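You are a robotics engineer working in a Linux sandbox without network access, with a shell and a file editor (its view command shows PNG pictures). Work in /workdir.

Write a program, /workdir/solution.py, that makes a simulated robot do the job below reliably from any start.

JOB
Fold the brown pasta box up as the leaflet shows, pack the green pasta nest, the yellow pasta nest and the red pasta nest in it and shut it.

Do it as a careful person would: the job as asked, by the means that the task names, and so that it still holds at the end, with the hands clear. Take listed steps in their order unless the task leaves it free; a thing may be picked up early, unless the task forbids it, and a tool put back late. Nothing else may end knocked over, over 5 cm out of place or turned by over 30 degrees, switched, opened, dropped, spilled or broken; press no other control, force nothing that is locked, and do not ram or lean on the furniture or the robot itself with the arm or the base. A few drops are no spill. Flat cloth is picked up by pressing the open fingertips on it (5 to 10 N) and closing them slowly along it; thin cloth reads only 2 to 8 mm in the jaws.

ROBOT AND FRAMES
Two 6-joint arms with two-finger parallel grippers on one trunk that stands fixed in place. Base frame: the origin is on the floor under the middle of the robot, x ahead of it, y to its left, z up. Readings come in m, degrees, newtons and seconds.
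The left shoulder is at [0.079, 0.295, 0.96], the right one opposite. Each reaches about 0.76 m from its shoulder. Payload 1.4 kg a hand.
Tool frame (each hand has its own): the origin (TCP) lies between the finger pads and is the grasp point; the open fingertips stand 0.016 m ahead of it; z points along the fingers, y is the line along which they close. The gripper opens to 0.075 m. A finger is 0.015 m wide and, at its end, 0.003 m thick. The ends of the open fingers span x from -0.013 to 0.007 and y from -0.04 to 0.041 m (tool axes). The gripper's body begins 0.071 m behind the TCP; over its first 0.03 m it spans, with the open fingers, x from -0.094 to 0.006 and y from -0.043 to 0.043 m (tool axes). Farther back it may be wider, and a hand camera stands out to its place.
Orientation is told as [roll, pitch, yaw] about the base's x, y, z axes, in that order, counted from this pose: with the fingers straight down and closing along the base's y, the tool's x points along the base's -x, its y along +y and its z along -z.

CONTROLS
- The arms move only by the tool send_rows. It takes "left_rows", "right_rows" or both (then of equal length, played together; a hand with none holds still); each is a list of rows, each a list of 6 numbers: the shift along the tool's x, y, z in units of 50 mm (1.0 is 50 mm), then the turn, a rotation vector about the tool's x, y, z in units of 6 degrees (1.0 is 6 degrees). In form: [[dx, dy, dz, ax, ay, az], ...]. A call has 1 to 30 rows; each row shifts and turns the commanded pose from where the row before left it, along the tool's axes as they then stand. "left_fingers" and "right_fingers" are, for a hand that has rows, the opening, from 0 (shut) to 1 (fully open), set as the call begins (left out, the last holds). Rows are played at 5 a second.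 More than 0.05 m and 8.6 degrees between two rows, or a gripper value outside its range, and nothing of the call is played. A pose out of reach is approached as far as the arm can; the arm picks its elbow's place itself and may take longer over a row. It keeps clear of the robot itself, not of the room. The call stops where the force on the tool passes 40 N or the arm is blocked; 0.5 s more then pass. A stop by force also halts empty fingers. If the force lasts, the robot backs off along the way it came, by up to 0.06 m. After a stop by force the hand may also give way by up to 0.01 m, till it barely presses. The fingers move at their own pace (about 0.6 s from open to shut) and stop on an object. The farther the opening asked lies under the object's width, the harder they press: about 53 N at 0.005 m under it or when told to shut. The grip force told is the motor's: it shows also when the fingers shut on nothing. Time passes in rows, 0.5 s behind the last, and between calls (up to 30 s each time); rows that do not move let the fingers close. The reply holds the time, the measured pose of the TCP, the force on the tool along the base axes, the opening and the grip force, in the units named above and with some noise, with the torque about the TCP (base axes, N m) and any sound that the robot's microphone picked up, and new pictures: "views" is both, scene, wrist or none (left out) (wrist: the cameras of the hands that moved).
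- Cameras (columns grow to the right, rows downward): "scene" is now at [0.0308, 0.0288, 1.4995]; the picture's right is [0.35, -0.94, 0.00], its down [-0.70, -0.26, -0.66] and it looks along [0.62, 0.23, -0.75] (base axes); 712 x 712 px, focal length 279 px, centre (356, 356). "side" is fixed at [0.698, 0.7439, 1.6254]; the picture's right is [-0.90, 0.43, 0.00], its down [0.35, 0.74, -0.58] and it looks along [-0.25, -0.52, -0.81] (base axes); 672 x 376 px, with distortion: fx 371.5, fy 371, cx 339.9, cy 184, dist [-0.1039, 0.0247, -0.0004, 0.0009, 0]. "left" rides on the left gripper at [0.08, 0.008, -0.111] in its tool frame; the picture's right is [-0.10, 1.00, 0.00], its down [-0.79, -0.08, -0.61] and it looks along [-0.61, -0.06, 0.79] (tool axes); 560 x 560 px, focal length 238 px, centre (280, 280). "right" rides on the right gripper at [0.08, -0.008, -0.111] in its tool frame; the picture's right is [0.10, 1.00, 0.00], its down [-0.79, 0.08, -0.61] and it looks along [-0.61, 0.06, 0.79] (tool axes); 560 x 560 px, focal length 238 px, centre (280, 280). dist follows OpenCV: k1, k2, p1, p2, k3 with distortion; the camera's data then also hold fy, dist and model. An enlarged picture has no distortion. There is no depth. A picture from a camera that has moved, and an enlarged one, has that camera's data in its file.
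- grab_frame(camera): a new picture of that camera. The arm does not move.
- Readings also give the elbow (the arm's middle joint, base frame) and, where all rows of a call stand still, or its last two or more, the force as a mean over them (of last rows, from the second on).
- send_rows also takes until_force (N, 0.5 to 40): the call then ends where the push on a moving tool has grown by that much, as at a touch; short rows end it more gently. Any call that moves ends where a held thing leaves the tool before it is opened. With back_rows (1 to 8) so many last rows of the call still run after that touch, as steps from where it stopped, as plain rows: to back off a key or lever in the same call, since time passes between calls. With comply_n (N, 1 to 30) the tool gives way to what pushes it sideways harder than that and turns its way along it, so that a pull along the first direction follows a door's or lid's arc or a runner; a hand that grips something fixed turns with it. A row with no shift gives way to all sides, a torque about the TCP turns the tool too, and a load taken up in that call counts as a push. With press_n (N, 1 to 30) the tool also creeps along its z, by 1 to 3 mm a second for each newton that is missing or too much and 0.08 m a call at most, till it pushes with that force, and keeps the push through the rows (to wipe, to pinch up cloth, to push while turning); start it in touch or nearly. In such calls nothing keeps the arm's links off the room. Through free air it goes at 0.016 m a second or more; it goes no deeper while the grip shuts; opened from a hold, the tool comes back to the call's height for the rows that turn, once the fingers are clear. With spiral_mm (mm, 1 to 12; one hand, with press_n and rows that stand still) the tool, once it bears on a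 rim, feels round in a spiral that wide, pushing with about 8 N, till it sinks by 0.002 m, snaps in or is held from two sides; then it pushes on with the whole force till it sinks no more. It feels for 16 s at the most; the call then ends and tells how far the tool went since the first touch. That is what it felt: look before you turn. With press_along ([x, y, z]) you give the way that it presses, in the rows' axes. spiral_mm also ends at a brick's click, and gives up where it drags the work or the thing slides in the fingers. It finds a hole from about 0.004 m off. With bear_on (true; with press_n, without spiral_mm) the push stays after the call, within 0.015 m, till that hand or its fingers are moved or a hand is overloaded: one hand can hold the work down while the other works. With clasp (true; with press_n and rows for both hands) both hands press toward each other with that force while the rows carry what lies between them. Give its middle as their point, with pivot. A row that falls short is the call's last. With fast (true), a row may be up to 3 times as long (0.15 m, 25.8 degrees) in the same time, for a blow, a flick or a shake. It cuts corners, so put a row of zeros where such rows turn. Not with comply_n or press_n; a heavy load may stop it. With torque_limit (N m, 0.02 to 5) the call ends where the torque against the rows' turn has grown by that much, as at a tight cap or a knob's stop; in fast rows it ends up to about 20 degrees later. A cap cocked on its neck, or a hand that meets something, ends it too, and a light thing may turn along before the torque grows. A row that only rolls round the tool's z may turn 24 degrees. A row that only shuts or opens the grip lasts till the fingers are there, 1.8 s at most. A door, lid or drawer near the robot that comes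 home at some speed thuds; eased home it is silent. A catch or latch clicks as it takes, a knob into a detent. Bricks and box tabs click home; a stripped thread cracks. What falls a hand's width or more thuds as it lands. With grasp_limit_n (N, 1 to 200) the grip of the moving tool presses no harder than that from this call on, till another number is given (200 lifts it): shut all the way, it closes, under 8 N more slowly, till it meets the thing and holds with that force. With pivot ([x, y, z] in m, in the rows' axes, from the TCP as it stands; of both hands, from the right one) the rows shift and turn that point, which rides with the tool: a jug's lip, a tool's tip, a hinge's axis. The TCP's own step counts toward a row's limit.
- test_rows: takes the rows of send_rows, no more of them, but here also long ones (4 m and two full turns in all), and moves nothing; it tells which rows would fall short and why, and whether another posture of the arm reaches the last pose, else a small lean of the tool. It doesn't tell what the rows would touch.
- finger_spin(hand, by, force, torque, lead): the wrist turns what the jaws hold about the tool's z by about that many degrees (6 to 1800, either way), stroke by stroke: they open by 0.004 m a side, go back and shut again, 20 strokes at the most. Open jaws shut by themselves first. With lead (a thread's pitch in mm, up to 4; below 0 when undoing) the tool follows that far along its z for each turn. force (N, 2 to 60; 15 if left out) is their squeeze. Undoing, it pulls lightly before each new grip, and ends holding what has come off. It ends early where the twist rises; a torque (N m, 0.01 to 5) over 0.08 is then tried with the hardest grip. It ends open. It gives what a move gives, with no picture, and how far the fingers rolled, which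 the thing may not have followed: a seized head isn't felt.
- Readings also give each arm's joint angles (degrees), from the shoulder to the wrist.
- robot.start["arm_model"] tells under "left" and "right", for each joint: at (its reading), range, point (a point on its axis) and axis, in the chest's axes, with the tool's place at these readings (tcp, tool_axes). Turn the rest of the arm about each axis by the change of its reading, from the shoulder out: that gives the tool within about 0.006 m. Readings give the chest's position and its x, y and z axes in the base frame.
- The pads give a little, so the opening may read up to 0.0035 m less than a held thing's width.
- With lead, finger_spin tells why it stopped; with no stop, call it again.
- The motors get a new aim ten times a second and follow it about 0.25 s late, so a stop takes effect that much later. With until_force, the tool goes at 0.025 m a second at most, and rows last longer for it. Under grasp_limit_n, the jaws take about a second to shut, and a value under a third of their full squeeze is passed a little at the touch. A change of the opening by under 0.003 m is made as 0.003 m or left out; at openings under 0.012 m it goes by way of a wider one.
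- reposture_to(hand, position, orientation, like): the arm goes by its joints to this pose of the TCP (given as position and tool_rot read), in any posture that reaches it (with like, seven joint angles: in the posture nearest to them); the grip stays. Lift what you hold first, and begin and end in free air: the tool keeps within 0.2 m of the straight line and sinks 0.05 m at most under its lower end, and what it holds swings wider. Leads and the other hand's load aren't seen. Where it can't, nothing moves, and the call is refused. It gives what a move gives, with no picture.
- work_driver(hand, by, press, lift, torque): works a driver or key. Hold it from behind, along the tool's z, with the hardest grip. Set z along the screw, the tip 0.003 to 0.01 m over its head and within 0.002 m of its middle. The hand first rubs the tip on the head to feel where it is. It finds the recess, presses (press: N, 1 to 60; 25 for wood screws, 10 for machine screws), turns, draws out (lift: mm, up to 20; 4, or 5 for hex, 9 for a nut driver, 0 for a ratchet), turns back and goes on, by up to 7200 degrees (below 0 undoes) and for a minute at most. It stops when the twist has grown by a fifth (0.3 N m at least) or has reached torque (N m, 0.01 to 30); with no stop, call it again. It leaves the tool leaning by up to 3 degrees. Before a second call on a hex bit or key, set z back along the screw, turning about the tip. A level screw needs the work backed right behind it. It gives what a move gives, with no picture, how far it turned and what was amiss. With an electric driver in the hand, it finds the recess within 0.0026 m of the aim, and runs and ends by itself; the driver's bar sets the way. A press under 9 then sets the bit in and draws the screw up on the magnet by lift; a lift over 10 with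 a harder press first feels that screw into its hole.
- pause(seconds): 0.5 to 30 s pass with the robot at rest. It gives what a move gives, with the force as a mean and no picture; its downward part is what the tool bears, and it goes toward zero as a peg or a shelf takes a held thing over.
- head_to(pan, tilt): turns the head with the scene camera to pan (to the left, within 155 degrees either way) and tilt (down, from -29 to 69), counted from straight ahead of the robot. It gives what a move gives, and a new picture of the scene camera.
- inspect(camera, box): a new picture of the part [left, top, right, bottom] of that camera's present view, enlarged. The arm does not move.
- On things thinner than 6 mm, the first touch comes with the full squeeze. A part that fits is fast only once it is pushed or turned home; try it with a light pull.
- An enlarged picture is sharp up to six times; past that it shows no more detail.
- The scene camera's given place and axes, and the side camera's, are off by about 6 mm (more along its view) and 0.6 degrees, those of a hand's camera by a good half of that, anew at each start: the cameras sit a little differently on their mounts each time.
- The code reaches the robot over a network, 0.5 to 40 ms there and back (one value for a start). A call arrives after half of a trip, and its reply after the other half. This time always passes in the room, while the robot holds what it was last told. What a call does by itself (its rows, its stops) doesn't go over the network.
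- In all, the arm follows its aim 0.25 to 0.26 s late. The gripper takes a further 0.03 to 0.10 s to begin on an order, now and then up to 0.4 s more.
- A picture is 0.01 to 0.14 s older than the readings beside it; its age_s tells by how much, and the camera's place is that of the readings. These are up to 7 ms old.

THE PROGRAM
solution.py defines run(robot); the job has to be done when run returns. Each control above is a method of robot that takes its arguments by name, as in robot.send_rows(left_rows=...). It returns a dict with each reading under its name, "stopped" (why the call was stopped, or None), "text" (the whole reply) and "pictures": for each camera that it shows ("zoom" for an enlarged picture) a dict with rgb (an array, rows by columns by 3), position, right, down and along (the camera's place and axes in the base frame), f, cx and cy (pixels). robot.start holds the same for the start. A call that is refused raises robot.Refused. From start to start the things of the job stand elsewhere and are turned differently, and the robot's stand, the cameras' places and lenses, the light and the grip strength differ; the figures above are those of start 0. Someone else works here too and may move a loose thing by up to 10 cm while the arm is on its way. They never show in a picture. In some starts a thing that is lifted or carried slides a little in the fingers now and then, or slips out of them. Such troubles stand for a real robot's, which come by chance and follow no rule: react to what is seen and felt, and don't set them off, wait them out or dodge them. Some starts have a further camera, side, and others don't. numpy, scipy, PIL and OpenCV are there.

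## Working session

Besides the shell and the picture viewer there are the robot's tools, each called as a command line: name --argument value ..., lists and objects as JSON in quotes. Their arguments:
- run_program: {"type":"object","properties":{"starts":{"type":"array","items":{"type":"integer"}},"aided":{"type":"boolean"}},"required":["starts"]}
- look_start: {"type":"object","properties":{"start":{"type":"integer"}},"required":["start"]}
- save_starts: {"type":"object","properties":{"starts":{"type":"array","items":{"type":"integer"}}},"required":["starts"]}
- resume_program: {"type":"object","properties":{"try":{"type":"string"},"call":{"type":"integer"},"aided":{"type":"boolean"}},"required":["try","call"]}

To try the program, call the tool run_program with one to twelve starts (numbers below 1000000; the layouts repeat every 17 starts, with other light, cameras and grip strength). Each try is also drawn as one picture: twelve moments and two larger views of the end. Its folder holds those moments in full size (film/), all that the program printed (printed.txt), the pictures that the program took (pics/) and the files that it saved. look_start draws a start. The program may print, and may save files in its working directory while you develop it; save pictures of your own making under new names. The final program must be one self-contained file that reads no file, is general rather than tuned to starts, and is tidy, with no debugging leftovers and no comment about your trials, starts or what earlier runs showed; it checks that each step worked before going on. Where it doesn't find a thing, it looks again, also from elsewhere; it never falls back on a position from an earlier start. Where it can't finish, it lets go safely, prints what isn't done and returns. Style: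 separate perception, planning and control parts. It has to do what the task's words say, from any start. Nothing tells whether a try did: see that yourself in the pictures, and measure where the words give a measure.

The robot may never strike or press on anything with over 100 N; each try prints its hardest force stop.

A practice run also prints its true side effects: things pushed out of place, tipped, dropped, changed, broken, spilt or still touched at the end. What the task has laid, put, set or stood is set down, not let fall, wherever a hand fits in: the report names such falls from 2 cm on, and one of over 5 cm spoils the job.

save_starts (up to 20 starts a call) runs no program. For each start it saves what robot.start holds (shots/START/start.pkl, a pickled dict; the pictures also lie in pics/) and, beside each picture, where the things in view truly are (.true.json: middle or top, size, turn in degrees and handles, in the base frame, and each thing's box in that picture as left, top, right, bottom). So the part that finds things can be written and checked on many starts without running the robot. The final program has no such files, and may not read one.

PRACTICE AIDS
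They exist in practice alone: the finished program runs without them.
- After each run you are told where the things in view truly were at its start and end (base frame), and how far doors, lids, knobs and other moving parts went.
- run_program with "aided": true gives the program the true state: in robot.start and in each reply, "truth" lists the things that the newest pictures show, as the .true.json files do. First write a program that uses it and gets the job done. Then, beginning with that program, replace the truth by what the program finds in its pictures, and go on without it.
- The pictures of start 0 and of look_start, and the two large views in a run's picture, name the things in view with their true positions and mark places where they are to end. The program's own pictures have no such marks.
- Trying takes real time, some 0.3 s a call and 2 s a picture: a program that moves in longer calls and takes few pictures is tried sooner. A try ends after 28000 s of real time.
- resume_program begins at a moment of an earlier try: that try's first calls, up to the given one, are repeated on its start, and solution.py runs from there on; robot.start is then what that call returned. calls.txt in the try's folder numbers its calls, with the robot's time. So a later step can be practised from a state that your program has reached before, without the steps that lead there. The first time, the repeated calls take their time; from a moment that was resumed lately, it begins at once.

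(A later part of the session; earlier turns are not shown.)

```bash
cd /workdir; ls; wc -l src/*; ls runs | tail -20
```

```text
__pycache__
dev
last.sh
lid.sh
log.txt
mk.sh
pics
runs
shots
show.sh
solution.py
src
start0
v.sh
w.sh
   128 src/a_math.py
   177 src/b_shapes.py
   147 src/c_arm.py
   286 src/d_vision.py
   125 src/d_w_table.py
    68 src/d_x_calib.py
   110 src/d_y_eyes.py
   445 src/e_plan.py
   264 src/f_steps.py
    92 src/g_rig.py
   297 src/h_hands.py
   236 src/i_job.py
  2375 total
063_start3
063_start9
064_start11
064_start14
064_start17
064_start24
065_start14
065_start17
065_start19
065_start28
066_start18
066_start20
066_start21
066_start22
067_start20
067_start21
067_start25
067_start32
068_start32
069_start32
```

```bash
cd /workdir; cat src/f_steps.py
```

```text
# ======================================================================================
# Planning: the steps of the leaflet
# ======================================================================================
# Each function gives the ways to hold the box, then the ways to make each stroke that is still needed.
# A flat panel is first nudged up by friction on its edge. Then its crease is broken, and at last set by folding it
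# far past its place, for it keeps only a little over half of its fold.

SIDES = ['left side', 'right side']
FRONT = ['front wall', 'wall top', 'inner wall']
LID = ['back wall', 'lid', 'flap']
LOCKED = dict.fromkeys(SIDES + ['left front ear', 'right front ear'], 89) | dict(zip(FRONT, (90, 81, 98)))
KEPT = 0.58
AJAR = 58
NUDGE_LEANS = {-14: 0, -10: 0.3, -5: 2.5}
BREAK_LEANS = {0: 0.4, 8: 0.1, 16: 0}
SET_LEANS = {0: 0.1, 8: 0, 16: 0}
NEST_PLACES = [(-46, -18), (46, -18), (0, 37)]


def bent(box, names, rows):
    return [box.folded(dict(zip(names, row))) for row in np.reshape(rows, (len(rows), -1))]


def edge_points(name, spread):
    panel = PANELS[name]
    edge = panel.crease + panel.outward * panel.length
    return [(*(edge + panel.axis * along)[:2], abs(along) / 120) for along in (-spread, 0, spread)]


def stiff_crease_strokes(box, name, top, depth):
    """The strokes that fold a side or a wing to top."""
    now, lever, points, touched = box.angles[name], PANELS[name].length - 1, edge_points(name, 22), family(name)
    strokes = []
    if now < 10:
        angles = np.array([0, 0, 4, 8, 13, 18, 24, 30])
        lifts = np.r_[-6, (40 + 9 * angles[1:]) / lever]
        strokes.append(pushing(bent(box, [name], angles), name, points, 0, lifts, 17, NUDGE_LEANS, touched).meant('nudge', {name: 11}))
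    if now < 33:
        angles = np.r_[max(now, 9), np.linspace(max(now, 9), 76, 7)]
        lifts = np.interp(angles - angles[0], [0, 19, 53, 67], [0, 390, 390, 280]) / lever
        inward = np.r_[0, np.interp(angles[1:], [10, 50, 76], [9.5, 6.5, 4])]
        strokes.append(pushing(bent(box, [name], angles), name, points, 5.5, lifts, inward, BREAK_LEANS, touched).meant('push', {name: 42}))
    angles = np.linspace(max(now, 42) - 7, top, 8)
    lifts = np.interp(angles - angles[0], [15, 55, 105], [0, 130, 200]) / (lever - depth)
    last = pushing(bent(box, [name], angles), name, points, depth, lifts, 0, SET_LEANS, touched)
    return strokes + [last.meant('set', {name: max(now, KEPT * top - 2)})]


def weak_crease_strokes(box, name, points, top):
    """A nudge for the wall top or the flap, and a push that folds it to top, by the far edge of what hangs on it."""
    touched, now = family(name), max(box.angles[name], 11)
    nudge = pushing(bent(box, [name], [0, 0, 4, 9, 17, 27, 38, 49]), touched[-1], points, 0, [-6, 1, 1.2, 1.6, 2.5, 3.6, 4.5, 4.8],
                    [14, 14, 14, 14, 14, 13, 11, 9], NUDGE_LEANS, touched)
    push = pushing(bent(box, [name], np.r_[now, np.linspace(now, top, 7)]), touched[-1], points, 7, [0, 0, 2, 4, 4.5, 4, 3, 2.5],
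                   [0, 4, 4, 3, 2, 0, 0, 0], BREAK_LEANS, touched)
    return nudge.meant('nudge', {name: 18}), push.meant('push', {name: 52})


def laying_hold(box, chain, name, top, spots, force):
    """Ways to lay a chain of panels flat, and hold it there while the named crease is folded to top."""
    boxes = bent(box, chain, np.outer([1, 0.5, 0], [box.angles[each] for each in chain]))
    return pressing(boxes + [boxes[-1].folded({name: top})], chain[-1], spots, -force * Z)


def side_ways(box, name, top):
    way = PANELS[name].outward[0]
    spots = [(-way * x, y, abs(x - 10) / 150) for x in (-10, 20, 50) for y in (-45, 0, 45)]
    return pressing(bent(box, [name], [0, top]), 'base', spots, -20 * Z), *stiff_crease_strokes(box, name, top, 15)


def ear_ways(box, name, top):
    now, panel = box.angles[name], PANELS[name]
    way, end = np.sign(panel.crease[:2])
    upright, point = box.folded({panel.parent: 88}), (way * 100, end * 115)
    spots = [(x, y, 0) for x in (-45, 0, 45) for y in (-40, 0, 40)] + [(x, -end * y, 0.1) for x in (-45, 0, 45) for y in (110, 160)]
    strokes = []
    if now < 33:
        angles = np.r_[-22, np.linspace(0, 80, 7)]
        forces, slack = np.interp(angles, [0, 25, 60, 80], [0, 3, 3, 1]), np.interp(angles, [-22, 0, 40], [14, 9, 5])
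        strokes.append(sweeping(bent(upright, [name], angles), name, point, 16, forces, slack).meant('push', {name: 40}))
    angles = np.linspace(max(now, 40) - 18, top, 10)
    forces = np.interp(angles - angles[0], [18, 53, 133], [0, 1, 2.5])
    strokes.append(sweeping(bent(upright, [name], angles), name, point, 19, forces, 10).meant('set', {name: KEPT * top}))
    return pressing(bent(box, [name], [0, top]), 'base', spots, -12 * Z), *strokes


def top_ways(box):
    """The crease under the wall top is broken while the front wall is held flat, for the ears would give way to its stiffness."""
    flat = box.folded({'front wall': 0, 'wall top': box.angles['wall top'] + box.angles['inner wall'], 'inner wall': 0})
    nudge, push = weak_crease_strokes(flat, 'wall top', [(x, -181, 0.1) for x in (-48, 48)] + edge_points('inner wall', 18), 110)
    spots = [(x, y, (y + 96) / 60) for x in (-70, -14, 0, 14, 70) for y in (-87, -96)]
    return laying_hold(box, FRONT[:1], 'wall top', 110, spots, 19), *([nudge] if flat.angles['wall top'] < 4 else []), push


def front_ways(box):
    """The front wall is raised by the inner wall, which is held by its faces."""
    wall, top, inner = (box.angles[name] for name in FRONT)
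    walls, slopes = np.linspace(wall, 88, 8), np.linspace(np.clip(wall + top + inner, 68, 100), 124, 8)
    boxes = bent(box, FRONT[:2], np.c_[walls, slopes - walls - inner])
    forces = np.array([shape.panel('front wall')[:3, 2] for shape in boxes]) * np.c_[[0, 3, 4.5, 4.5, 4.5, 4, 3, 2]]
    spots = [(x, y, abs(x) / 150 + max(y - 50, 0) / 150) for x in (-60, -30, 0, 30, 60) for y in (30, 50, 68)]
    hoist = pinching(boxes, 'inner wall', CARD, 70, forces).meant('hoist', {'front wall': 46})
    return pressing(bent(box, FRONT[:1], [0, 90]), 'base', spots, -16 * Z), hoist


def prop_ways(box, name):
    """A side that has sagged as its ears were folded is stood upright again."""
    return None, lugging([box], name, CARD)


def roll_ways(box):
    """The inner wall is rolled over the ears, unless it hangs down inside already, and is squeezed home.

    The finger begins near the wall top, where it raises the front wall, and then wipes along toward the inner wall's edge.
    """
    wall, top, inner = (box.angles[name] for name in FRONT)
    leaning = 4 * (wall + top + inner > 130)
    # front wall, wall top, inner wall, where on that the fingertip lies, and its force
    rows = np.array([(wall, top, inner, -140, leaning), ((wall + 86) / 2, top + 6, inner, -140, leaning),
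                     (86, min(top + 16, 82 - inner), inner, -145, leaning), (87, 82 - inner, inner, -163, leaning),
                     (88, 80, 14, -165, 3), (88, 80, 24, -166, 5), (88, 80, 34, -167, 6), (88, 80, 45, -167, 6), (88, 80, 56, -167, 5)])
    manner, rows = ('squeeze', rows[-1:]) if wall + top + inner > 235 else ('roll', rows)
    boxes = bent(box, FRONT, rows[:, :3])
    path = np.array([place(shape.panel('inner wall'), (0, point, -1)) for shape, point in zip(boxes, rows[:, 3])])
    path[0] -= 38 * max(cosd(wall + top + inner), 0) * box.frame[:3, 1]
    roll = rolling(boxes, path, -np.outer(rows[:, 4], Z), 62, FRONT)
    spots = [(x, y, abs(x) / 150) for x in (-30, 0, 30) for y in (50, 100, 140)]
    return pressing(bent(box, FRONT, [(50, 0, 0), (90, 90, 0)]), 'base', spots, -14 * Z), roll.meant(manner, LOCKED)


def wing_ways(box, name, top):
    way = PANELS[name].outward[0]
    spots = [(-way * x, y, abs(x - 10) / 150) for x in (-10, 20, 50) for y in (160, 195, 230)]
    return laying_hold(box, LID[:2], name, top, spots, 20), *stiff_crease_strokes(box.folded({'back wall': 0, 'lid': 0}), name, top, 10)


def flap_ways(box, top):
    """The flap is nudged if it is flat, and else folded to top."""
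    nudge, push = weak_crease_strokes(box.folded({'back wall': 0, 'lid': 0}), 'flap', edge_points('flap', 35), top)
    spots = [(x, y, abs(x) / 150 + (205 - y) / 200) for x in (-35, 0, 35) for y in (160, 180, 205)]
    return laying_hold(box, LID[:2], 'flap', 100, spots, 18), nudge if box.angles['flap'] < 11 else push


def base_hold(box):
    spots = [(x, y, abs(x) / 150) for x in (-60, -30, 0, 30, 60) for y in (-40, -25)]
    return pressing([box, box.folded({'back wall': 88, 'lid': 27})], 'base', spots, -16 * Z)


def back_ways(box, manner):
    """The back wall is raised, with the lid, by a finger under the flap's edge."""
    wall, lid, flap = (box.angles[name] for name in LID)
    # back wall, lid, how much more the flap bends, and the fingers' lean
    if flap < 35:
        rows = [(5, 3, 2, 33), (11, 8, 4, 37), (19, 15, 6, 40), (28, 24, 8, 41), (38, 32, 8, 41), (50, 32, 8, 40), (62, 30, 8, 38),
                (75, 28, 8, 35), (88, 26, 8, 32)]
    else:
        rows = [(12, 4, 5, 36), (24, 6, 5, 41), (36, 8, 5, 41), (48, 10, 5, 41), (59, 12, 5, 40), (70, 14, 5, 38), (80, 17, 5, 35),
                (90, 22, 5, 32)]
    rows = np.array([(wall, lid, 0, 30)] + [row for row in rows if row[0] + row[1] > wall + lid + 5]) + [0, 0, flap, 0]
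    boxes, path, forces = bent(box, LID, rows[:, :3]), [], []
    for shape, lean in zip(boxes, rows[:, 3]):
        frame, fingers = inverse(box.frame) @ shape.panel('flap'), np.array([0, -sind(lean), -cosd(lean)])
        path.append((place(frame, (0, 308.5, 0)) + 9 * (fingers if fingers @ frame[:3, 2] < 0 else -frame[:3, 1]))[1:])
        forces.append(0.6 * unit([-path[-1][1], path[-1][0] - 76.5]))
    lift = tracing(boxes, path, rows[:, 3], forces, -1, family('back wall'), (-30, 0, 30))
    return base_hold(box), lift.meant(manner, zip(LID, (40, 6)))


def lay_ways(box):
    spots = [(x, y, abs(x) / 100 + (y - 170) / 200) for x in (-30, 0, 30) for y in (170, 190, 220)]
    shapes = np.outer(np.linspace(1, 0, 5), [box.angles[name] for name in LID[:2]])
    return base_hold(box), pressing(bent(box, LID[:2], shapes), 'lid', spots, -4 * Z).meant('lay', zip(LID, (3, 3)))


def free_places(box):
    """The nests' places that are not taken, shifted away from nests that stand too near."""
    spots = np.transpose(grid(range(-52, 53, 2), range(-30, 42)))
    room = cdist(spots, [*box.nests.values(), (0, 999)]).min(1) - 2 * NEST_RADIUS
    for wanted in NEST_PLACES:
        away = np.linalg.norm(spots - wanted, axis=1)
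        best = np.argmin(away + 3 * np.maximum(13 - room, 0) + 999 * (away > 25))
        if room[best] > 2:
            yield place(box.frame, (*spots[best], CARD))


def packing_ways(box, foot):
    """The free place that is farthest from the robot is filled first, so that the hand need not reach over a nest."""
    free = list(free_places(box))
    if not free:
        raise Trouble('no place is left in the box')
    ends = [(*end, 1.2 * rank) for rank, end in enumerate(sorted(free, key=lambda end: -np.hypot(*end[:2])))]
    return None, carrying(box, foot, ends, box.frame[2, 3] + WALL + 16, (0, 12, 20, 27, 34, 40, 46)).meant('carry')


def fetching_ways(box, foot, ends, short):
    return None, carrying(box, foot, ends, foot[2] + 14, (27, 34, 40, 46, 50, 53, 56, 58), short).meant('carry')


def flap_edge(box):
    return place(box.panel('flap'), (0, 308.5, 0))


def on_lid(wall, lid, along, force, lean):
    """A step of the lid's push: its shape, the leading fingertip's place and force (y, z), and the fingers' lean."""
    frame = Box(np.eye(4)).folded({'back wall': wall, 'lid': lid}).panel('lid')
    return wall, lid, *place(frame, (PANELS['lid'].crease[1] + along) * Y)[1:], *force * frame[1:3, 2], lean


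def on_wall(wall, lid, force):
    """A step in which the trailing fingertip pushes the back wall, and the leading one keeps off the lid."""
    frame, lean = Box(np.eye(4)).folded({'back wall': wall}).panel('back wall'), min(133 - wall, 76)
    return wall, lid, *(place(frame, 118 * Y)[1:] + (FULL_GAP + 2) * np.array([-cosd(lean), sind(lean)])), *force * frame[1:3, 2], lean


def lid_push(box):
    """The leading finger of the open hand lays the lid over, and the other one comes to stand behind the back wall.

    A lid that is folded already would jam its wings on the ears, unless that other finger stands the wall up first.
    """
    wall, lid, flap = (box.angles[name] for name in LID)
    closing = [on_lid(90, *row) for row in ((AJAR, 65, 4.5, 38), (60, 65, 5, 37), (64, 64, 5.5, 36), (68, 62, 6, 35), (74, 61, 11, 35),
                                            (80, 60, 16, 34), (86, 60, 12, 31), (90, 60, 10, 28))]
    if wall + lid > 150:
        rows = [on_lid(86, 68, 62, 0, 38)] * 7 + closing[3:4] * 3 + closing[3:]
    elif lid > 28:
        first = on_lid(wall - 2, lid - 4, 70, 0, 76)
        rows = [first] + [on_wall(angle, lid, min((angle - 48) / 7, 5)) for angle in np.linspace(max(wall + 5, 57), 90, 6)] + closing
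    else:
        rows = [on_lid(*row) for row in ((wall - 4, lid - 3, 100, 0, 50), (56, 8, 90, 1, 46), (70, 10, 80, 1.5, 42), (82, 13, 72, 2, 40),
                                         (90, 20, 68, 3, 38), (90, 34, 66, 4, 38), (90, 46, 66, 5, 38))] + closing
    rows = np.array(rows)
    boxes = [shape.folded({'flap': max(flap, 100 * (shape.angles['lid'] > 62))}) for shape in bent(box, LID[:2], rows[:, :2])]
    push = tracing(boxes, rows[:, 2:4], rows[:, 6], rows[:, 4:6], -1, family('back wall'), spins=(-90, 90))
    leading = np.sign(push.tools[:, 0, :3, 1] @ -box.frame[:3, 1])[:, None] * FULL_GAP / 2 * Y
    push.tools, push.spots, push.gap = push.tools @ pose(-leading)[:, None], push.spots + leading, FULL_GAP
    return push.meant('shut', zip(LID, (90, 90, 85)))


def shutting_ways(box):
    """One hand lays the lid over. The other backs the front wall, and then tucks the flap in behind it."""
    back = tracing(bent(box, LID[:2], [(90, 30), (90, 45), (90, AJAR)]), [(-79, 35)] * 3, [0] * 3, [(3, 0)] * 3, 1, FRONT,
                   extras={8: 0.2, 16: 0.1, 24: 0, 32: 0, 40: 0.1}, spins=range(-135, 136, 45))
    flap = box.angles['flap']
    rows = np.array([(AJAR, flap, 0), (AJAR, max(flap, 66), 1), (AJAR, max(flap, 80), 2), (AJAR, 94, 3.5), (60, 103, 4.5), (64, 108, 5),
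                     (68, 110, 5.5)])
    boxes = bent(box.folded({'back wall': 90}), LID[1:], rows[:, :2])
    path = np.maximum(place(inverse(box.frame), np.array([flap_edge(shape) for shape in boxes]))[:, 1:] - [0, 12], [-np.inf, WALL + 8])
    tuck = tracing(boxes, path, [0] * len(rows), rows[:, 2:] * [1, 0], 1, FRONT + LID, extras={0: 0, 5: 0.05, 10: 0.4},
                   spins=(-100, -90, -80, 80, 90, 100))
    return lid_push(box), back, tuck


def handles(box):
    """The standing walls by which the box can be held, and how thick they are."""
    return {name: CARD for name in SIDES if box.angles[name] > 60} | ({'front wall': 9.2} if box.angles['inner wall'] > 75 else {})


def moving_ways(boxes):
    """Ways to bring the box along a path: by a standing wall, or else with a finger on the blank."""
    spots = [(x, y, np.hypot(x, y - 50) / 100) for x in (-30, 0, 30) for y in (20, 50, 80)]
    force = -6 * Z + 3.5 * unit(boxes[-1].frame[:3, 3] - boxes[0].frame[:3, 3])
    return [lugging(boxes, *wall) for wall in handles(boxes[0]).items()] or [pressing(boxes, 'base', spots, force).meant('slide')]
```

```bash
cd /workdir; cat src/i_job.py
```

```text
# ======================================================================================
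# The job
# ======================================================================================

EARS = {'left front ear': (136, 68), 'right front ear': (136, 68), 'left back ear': (160, 88), 'right back ear': (160, 88)}
WINGS = ['left wing', 'right wing']


class Job:
    """Goes through the leaflet, and looks at the result of each step before the next."""

    def __init__(self, robot):
        self.hands = Hands(robot)
        self.eyes = Eyes(self.hands)
        self.table, self.quality, self.loose = None, 0.0, {}

    @property
    def box(self):
        return self.hands.box

    @property
    def locked(self):
        return self.hands.clicks >= 2

    def angle(self, name):
        return self.box.angles[name]

    def steps(self):
        step = functools.partial
        return [('finding the blank', self.prepare),
                *((f'the {name}', step(self.fold, name, side_ways, 140, 72, 140)) for name in SIDES),
                *((f'the {name}', step(self.fold, name, ear_ways, *EARS[name], 172)) for name in EARS),
                ('the front wall', self.front_wall),
                ('the back wall', self.crease_back_wall),
                *((f'the {name}', step(self.fold, name, wing_ways, 157, 87, 170)) for name in WINGS),
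                ('the flap', self.flap),
                ('raising the lid', self.raise_lid),
                *((f'packing the {colour} nest', step(self.pack, colour)) for colour in NEST_HUES),
                ('shutting the lid', self.shut)]

    # Looking

    def prepare(self):
        """Finds the blank, the table and the nests, and how far the arms truly stand from their readings."""
        hands, eyes = self.hands, self.eyes
        hands.go({hand: Arm.REST for hand in HANDS}, FAST)
        for _ in range(3):
            head, hands.box = eyes.find_blank()
            self.chart_table()
            sightings = []
            for hand in HANDS:
                for q in hands.planner.lookouts(hand, self.box, 8, hands.outline(other(hand))):
                    hands.travel(hand, q, FULL_GAP)
                    sightings.append(Sighting(eyes.from_hand(hand), hands.arms[hand], hands.read(hand), hands.aims[hand]))
                hands.park(Arm.REST)
            if agreement(eyes.zoom(self.box.rim(), 45), Box(head.view.frame @ head.relative))[0] > 0.6 * head.quality:
                hands.box, eyes.error = survey(hands.arms, head, sightings, self.box)
                self.quality = head.quality
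                self.chart_table()
                self.look_for_nests()
                return
        raise Trouble('the blank does not lie still')

    def chart_table(self):
        self.table = Table(self.eyes.whole(), self.box)
        self.hands.planner = Planner(self.hands.arms, self.table)

    def look(self, worked=()):
        self.hands.park()
        known = LOCKED if self.locked else {}
        worked = [names for names in worked if names[0] not in known]
        found, self.quality = self.eyes.find_box(self.box.folded(known), worked, self.quality)
        self.hands.box = found.folded(known)

    def look_for_nests(self):
        hints = [(place(block.frame, (*block.outline.mean(0), 0)), np.ptp(block.outline, axis=0).max() / 2 + 50) for block in self.table.low[:1]]
        hints += [(self.box.frame[:3, 3], 130)] * (self.angle('inner wall') > 45)
        found = self.eyes.find_nests(self.table, self.box, hints)
        packed = {colour: place(inverse(self.box.frame), foot)[:2] for colour, foot in found.items() if in_box(self.box, foot)}
        self.hands.box = self.box.holding(packed)
        self.loose = {colour: foot for colour, foot in found.items() if colour not in packed}
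        self.mind_nests()

    def mind_nests(self, but=None):
        self.hands.planner.nests = [nest_block(foot) for colour, foot in self.loose.items() if colour != but]

    def check_box(self):
        if agreement(self.eyes.zoom(self.box.rim(), 24), self.box)[0] < 0.5 * self.quality:
            raise Mishap('the box is not where it was')

    def check_nest(self, colour, hand):
        """Makes sure that the nest stands where it was seen before. From aside, its rings show below its top."""
        rings = self.loose[colour] + 0.7 * NEST_HEIGHT * Z
        seen = find_nests(self.eyes.from_hand(hand), rings, 70).get(colour)
        if seen is None or np.linalg.norm(seen - rings) > 19 + 5 * self.hands.planner.failures:
            raise Mishap(f'the {colour} nest is not where it was')

    def gauge_flap(self, hand):
        """How much lower the flap's edge hangs than it should."""
        return np.clip(flap_edge(self.box)[2] - flap_edge(self.eyes.find_lid(hand, self.box))[2], -15, 25)

    # Working

    def attempt(self, plan, worked=(), **looks):
        """Makes the strokes of a plan as far as they go, and looks at what has come of them. Tells whether all were made."""
        hands, before = self.hands, self.box
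        try:
            hands.perform(plan, **{'check': self.check_box} | looks)
            hands.park()
            went_well = True
        except Mishap:
            hands.withdraw()
            went_well = False
        self.look(worked)
        changed = np.abs(self.box.rim() - before.rim()).max() > 8 or went_well and not worked
        hands.planner.failures = 0 if changed else hands.planner.failures + 1
        return went_well

    def arrange(self, ways):
        """A plan for the ways, after the box has been moved to where the arms can carry one out."""
        good = 1.6
        for _ in range(9):
            plan, move = self.hands.planner.placing(self.box, ways, good)
            if plan is None:
                break
            if move is None:
                return plan
            self.attempt([move])
            good = max(good, cost_of(plan))
        raise Trouble('the arms cannot get at it')

    def work(self, ways, worked, **values):
        """Tells in what manner the last stroke was made, if all went well."""
        plan = self.arrange(functools.partial(ways, **values))
        return self.attempt(plan, worked) and plan[-1].manner

    def until(self, done, ways, worked, **values):
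        for _ in range(8):
            if not done():
                self.work(ways, worked, **values)
        if not done():
            raise Trouble('it does not stay folded')

    def fold(self, name, ways, top, least, limit):
        """Folds a panel to top, and farther up to the limit, till it keeps the least angle."""
        parent = PANELS[name].parent
        worked = [(parent, name)] if parent in SIDES else [tuple(LID[:2]), (name,)] if parent == 'lid' else [(name,)]
        for _ in range(10):
            if self.angle(name) >= least:
                return
            if self.work(ways, worked, name=name, top=top) == 'set' and self.angle(name) > 60:
                top = min(top + max(least + 3 - self.angle(name), 0) / KEPT, limit)
        if self.angle(name) < least - 4:
            raise Trouble('it does not stay folded')

    def front_wall(self):
        """Folds the front wall up, its top over and the inner wall down, till both of its tabs have clicked into their slots."""
        worked = [tuple(FRONT)] + [(name,) for name in SIDES]
        for _ in range(12):
            if self.angle('wall top') + self.angle('inner wall') < 38:
                self.work(top_ways, [tuple(FRONT[:2])])
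            elif self.angle('front wall') < 30:
                self.work(front_ways, [tuple(FRONT[:2])])
            else:
                for name in SIDES:
                    if self.angle(name) < 76:
                        self.work(prop_ways, [], name=name)
                self.work(roll_ways, worked)
            if self.locked:
                return
        raise Trouble('the tabs do not click home')

    def crease_back_wall(self):
        """Folds the back wall up and lays it back, so that the wings and the flap can be folded against the table."""
        worked = [tuple(LID[:2]), ('flap',)]
        self.until(lambda: self.angle('flap') > 12, flap_ways, [('flap',)], top=112)
        self.until(lambda: self.angle('back wall') > 25, back_ways, worked, manner='push')
        self.until(lambda: self.angle('back wall') < 15, lay_ways, worked)

    def flap(self):
        self.until(lambda: self.angle('flap') > 44, flap_ways, [tuple(LID[:2]), ('flap',)], top=112)

    def raise_lid(self):
        self.until(lambda: self.angle('back wall') > 34, back_ways, [tuple(LID[:2])], manner='set')

    def pack(self, colour):
        for _ in range(7):
            if colour in self.box.nests:
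                return
            if colour in self.loose:
                plan = self.plan_carry(colour)
                self.attempt(plan, check=functools.partial(self.check_nest, colour, plan[0].hand))
            self.look_for_nests()
        raise Trouble('the nest is not in the box')

    def plan_carry(self, colour):
        """A plan that packs the nest, or first brings it nearer."""
        self.mind_nests(but=colour)
        planner, foot = self.hands.planner, self.loose[colour]
        packing = functools.partial(packing_ways, foot=foot)
        plan = planner.plan(self.box, packing)
        if planner.remoteness(foot) < 600 or plan and plan[0].cost < 2.5:
            return self.arrange(packing)
        ends = planner.depots(foot, self.box)
        for short in (0, 5, 9):
            if plan := ends and planner.plan(self.box, functools.partial(fetching_ways, foot=foot, ends=ends, short=short)):
                return plan
        raise Trouble('the nest is out of reach')

    def shut(self):
        for _ in range(4):
            self.attempt(self.arrange(shutting_ways), [tuple(LID[:2]), ('flap',)], gauge=self.gauge_flap)
            if self.angle('back wall') + self.angle('lid') > 172:
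                return
        raise Trouble('the lid does not stay shut')

    def let_go(self):
        if self.table is not None:
            self.hands.withdraw()
            with contextlib.suppress(Mishap):
                self.hands.park()


def run(robot):
    job = Job(robot)
    steps = job.steps()
    for done, (_, step) in enumerate(steps):
        try:
            step()
        except (Trouble, Mishap, robot.Refused) as trouble:
            job.let_go()
            print(f'Stopped, as {trouble}. Not done:', ', '.join(name for name, _ in steps[done:]))
            return
    print('The nests are packed and the box is shut.')
```

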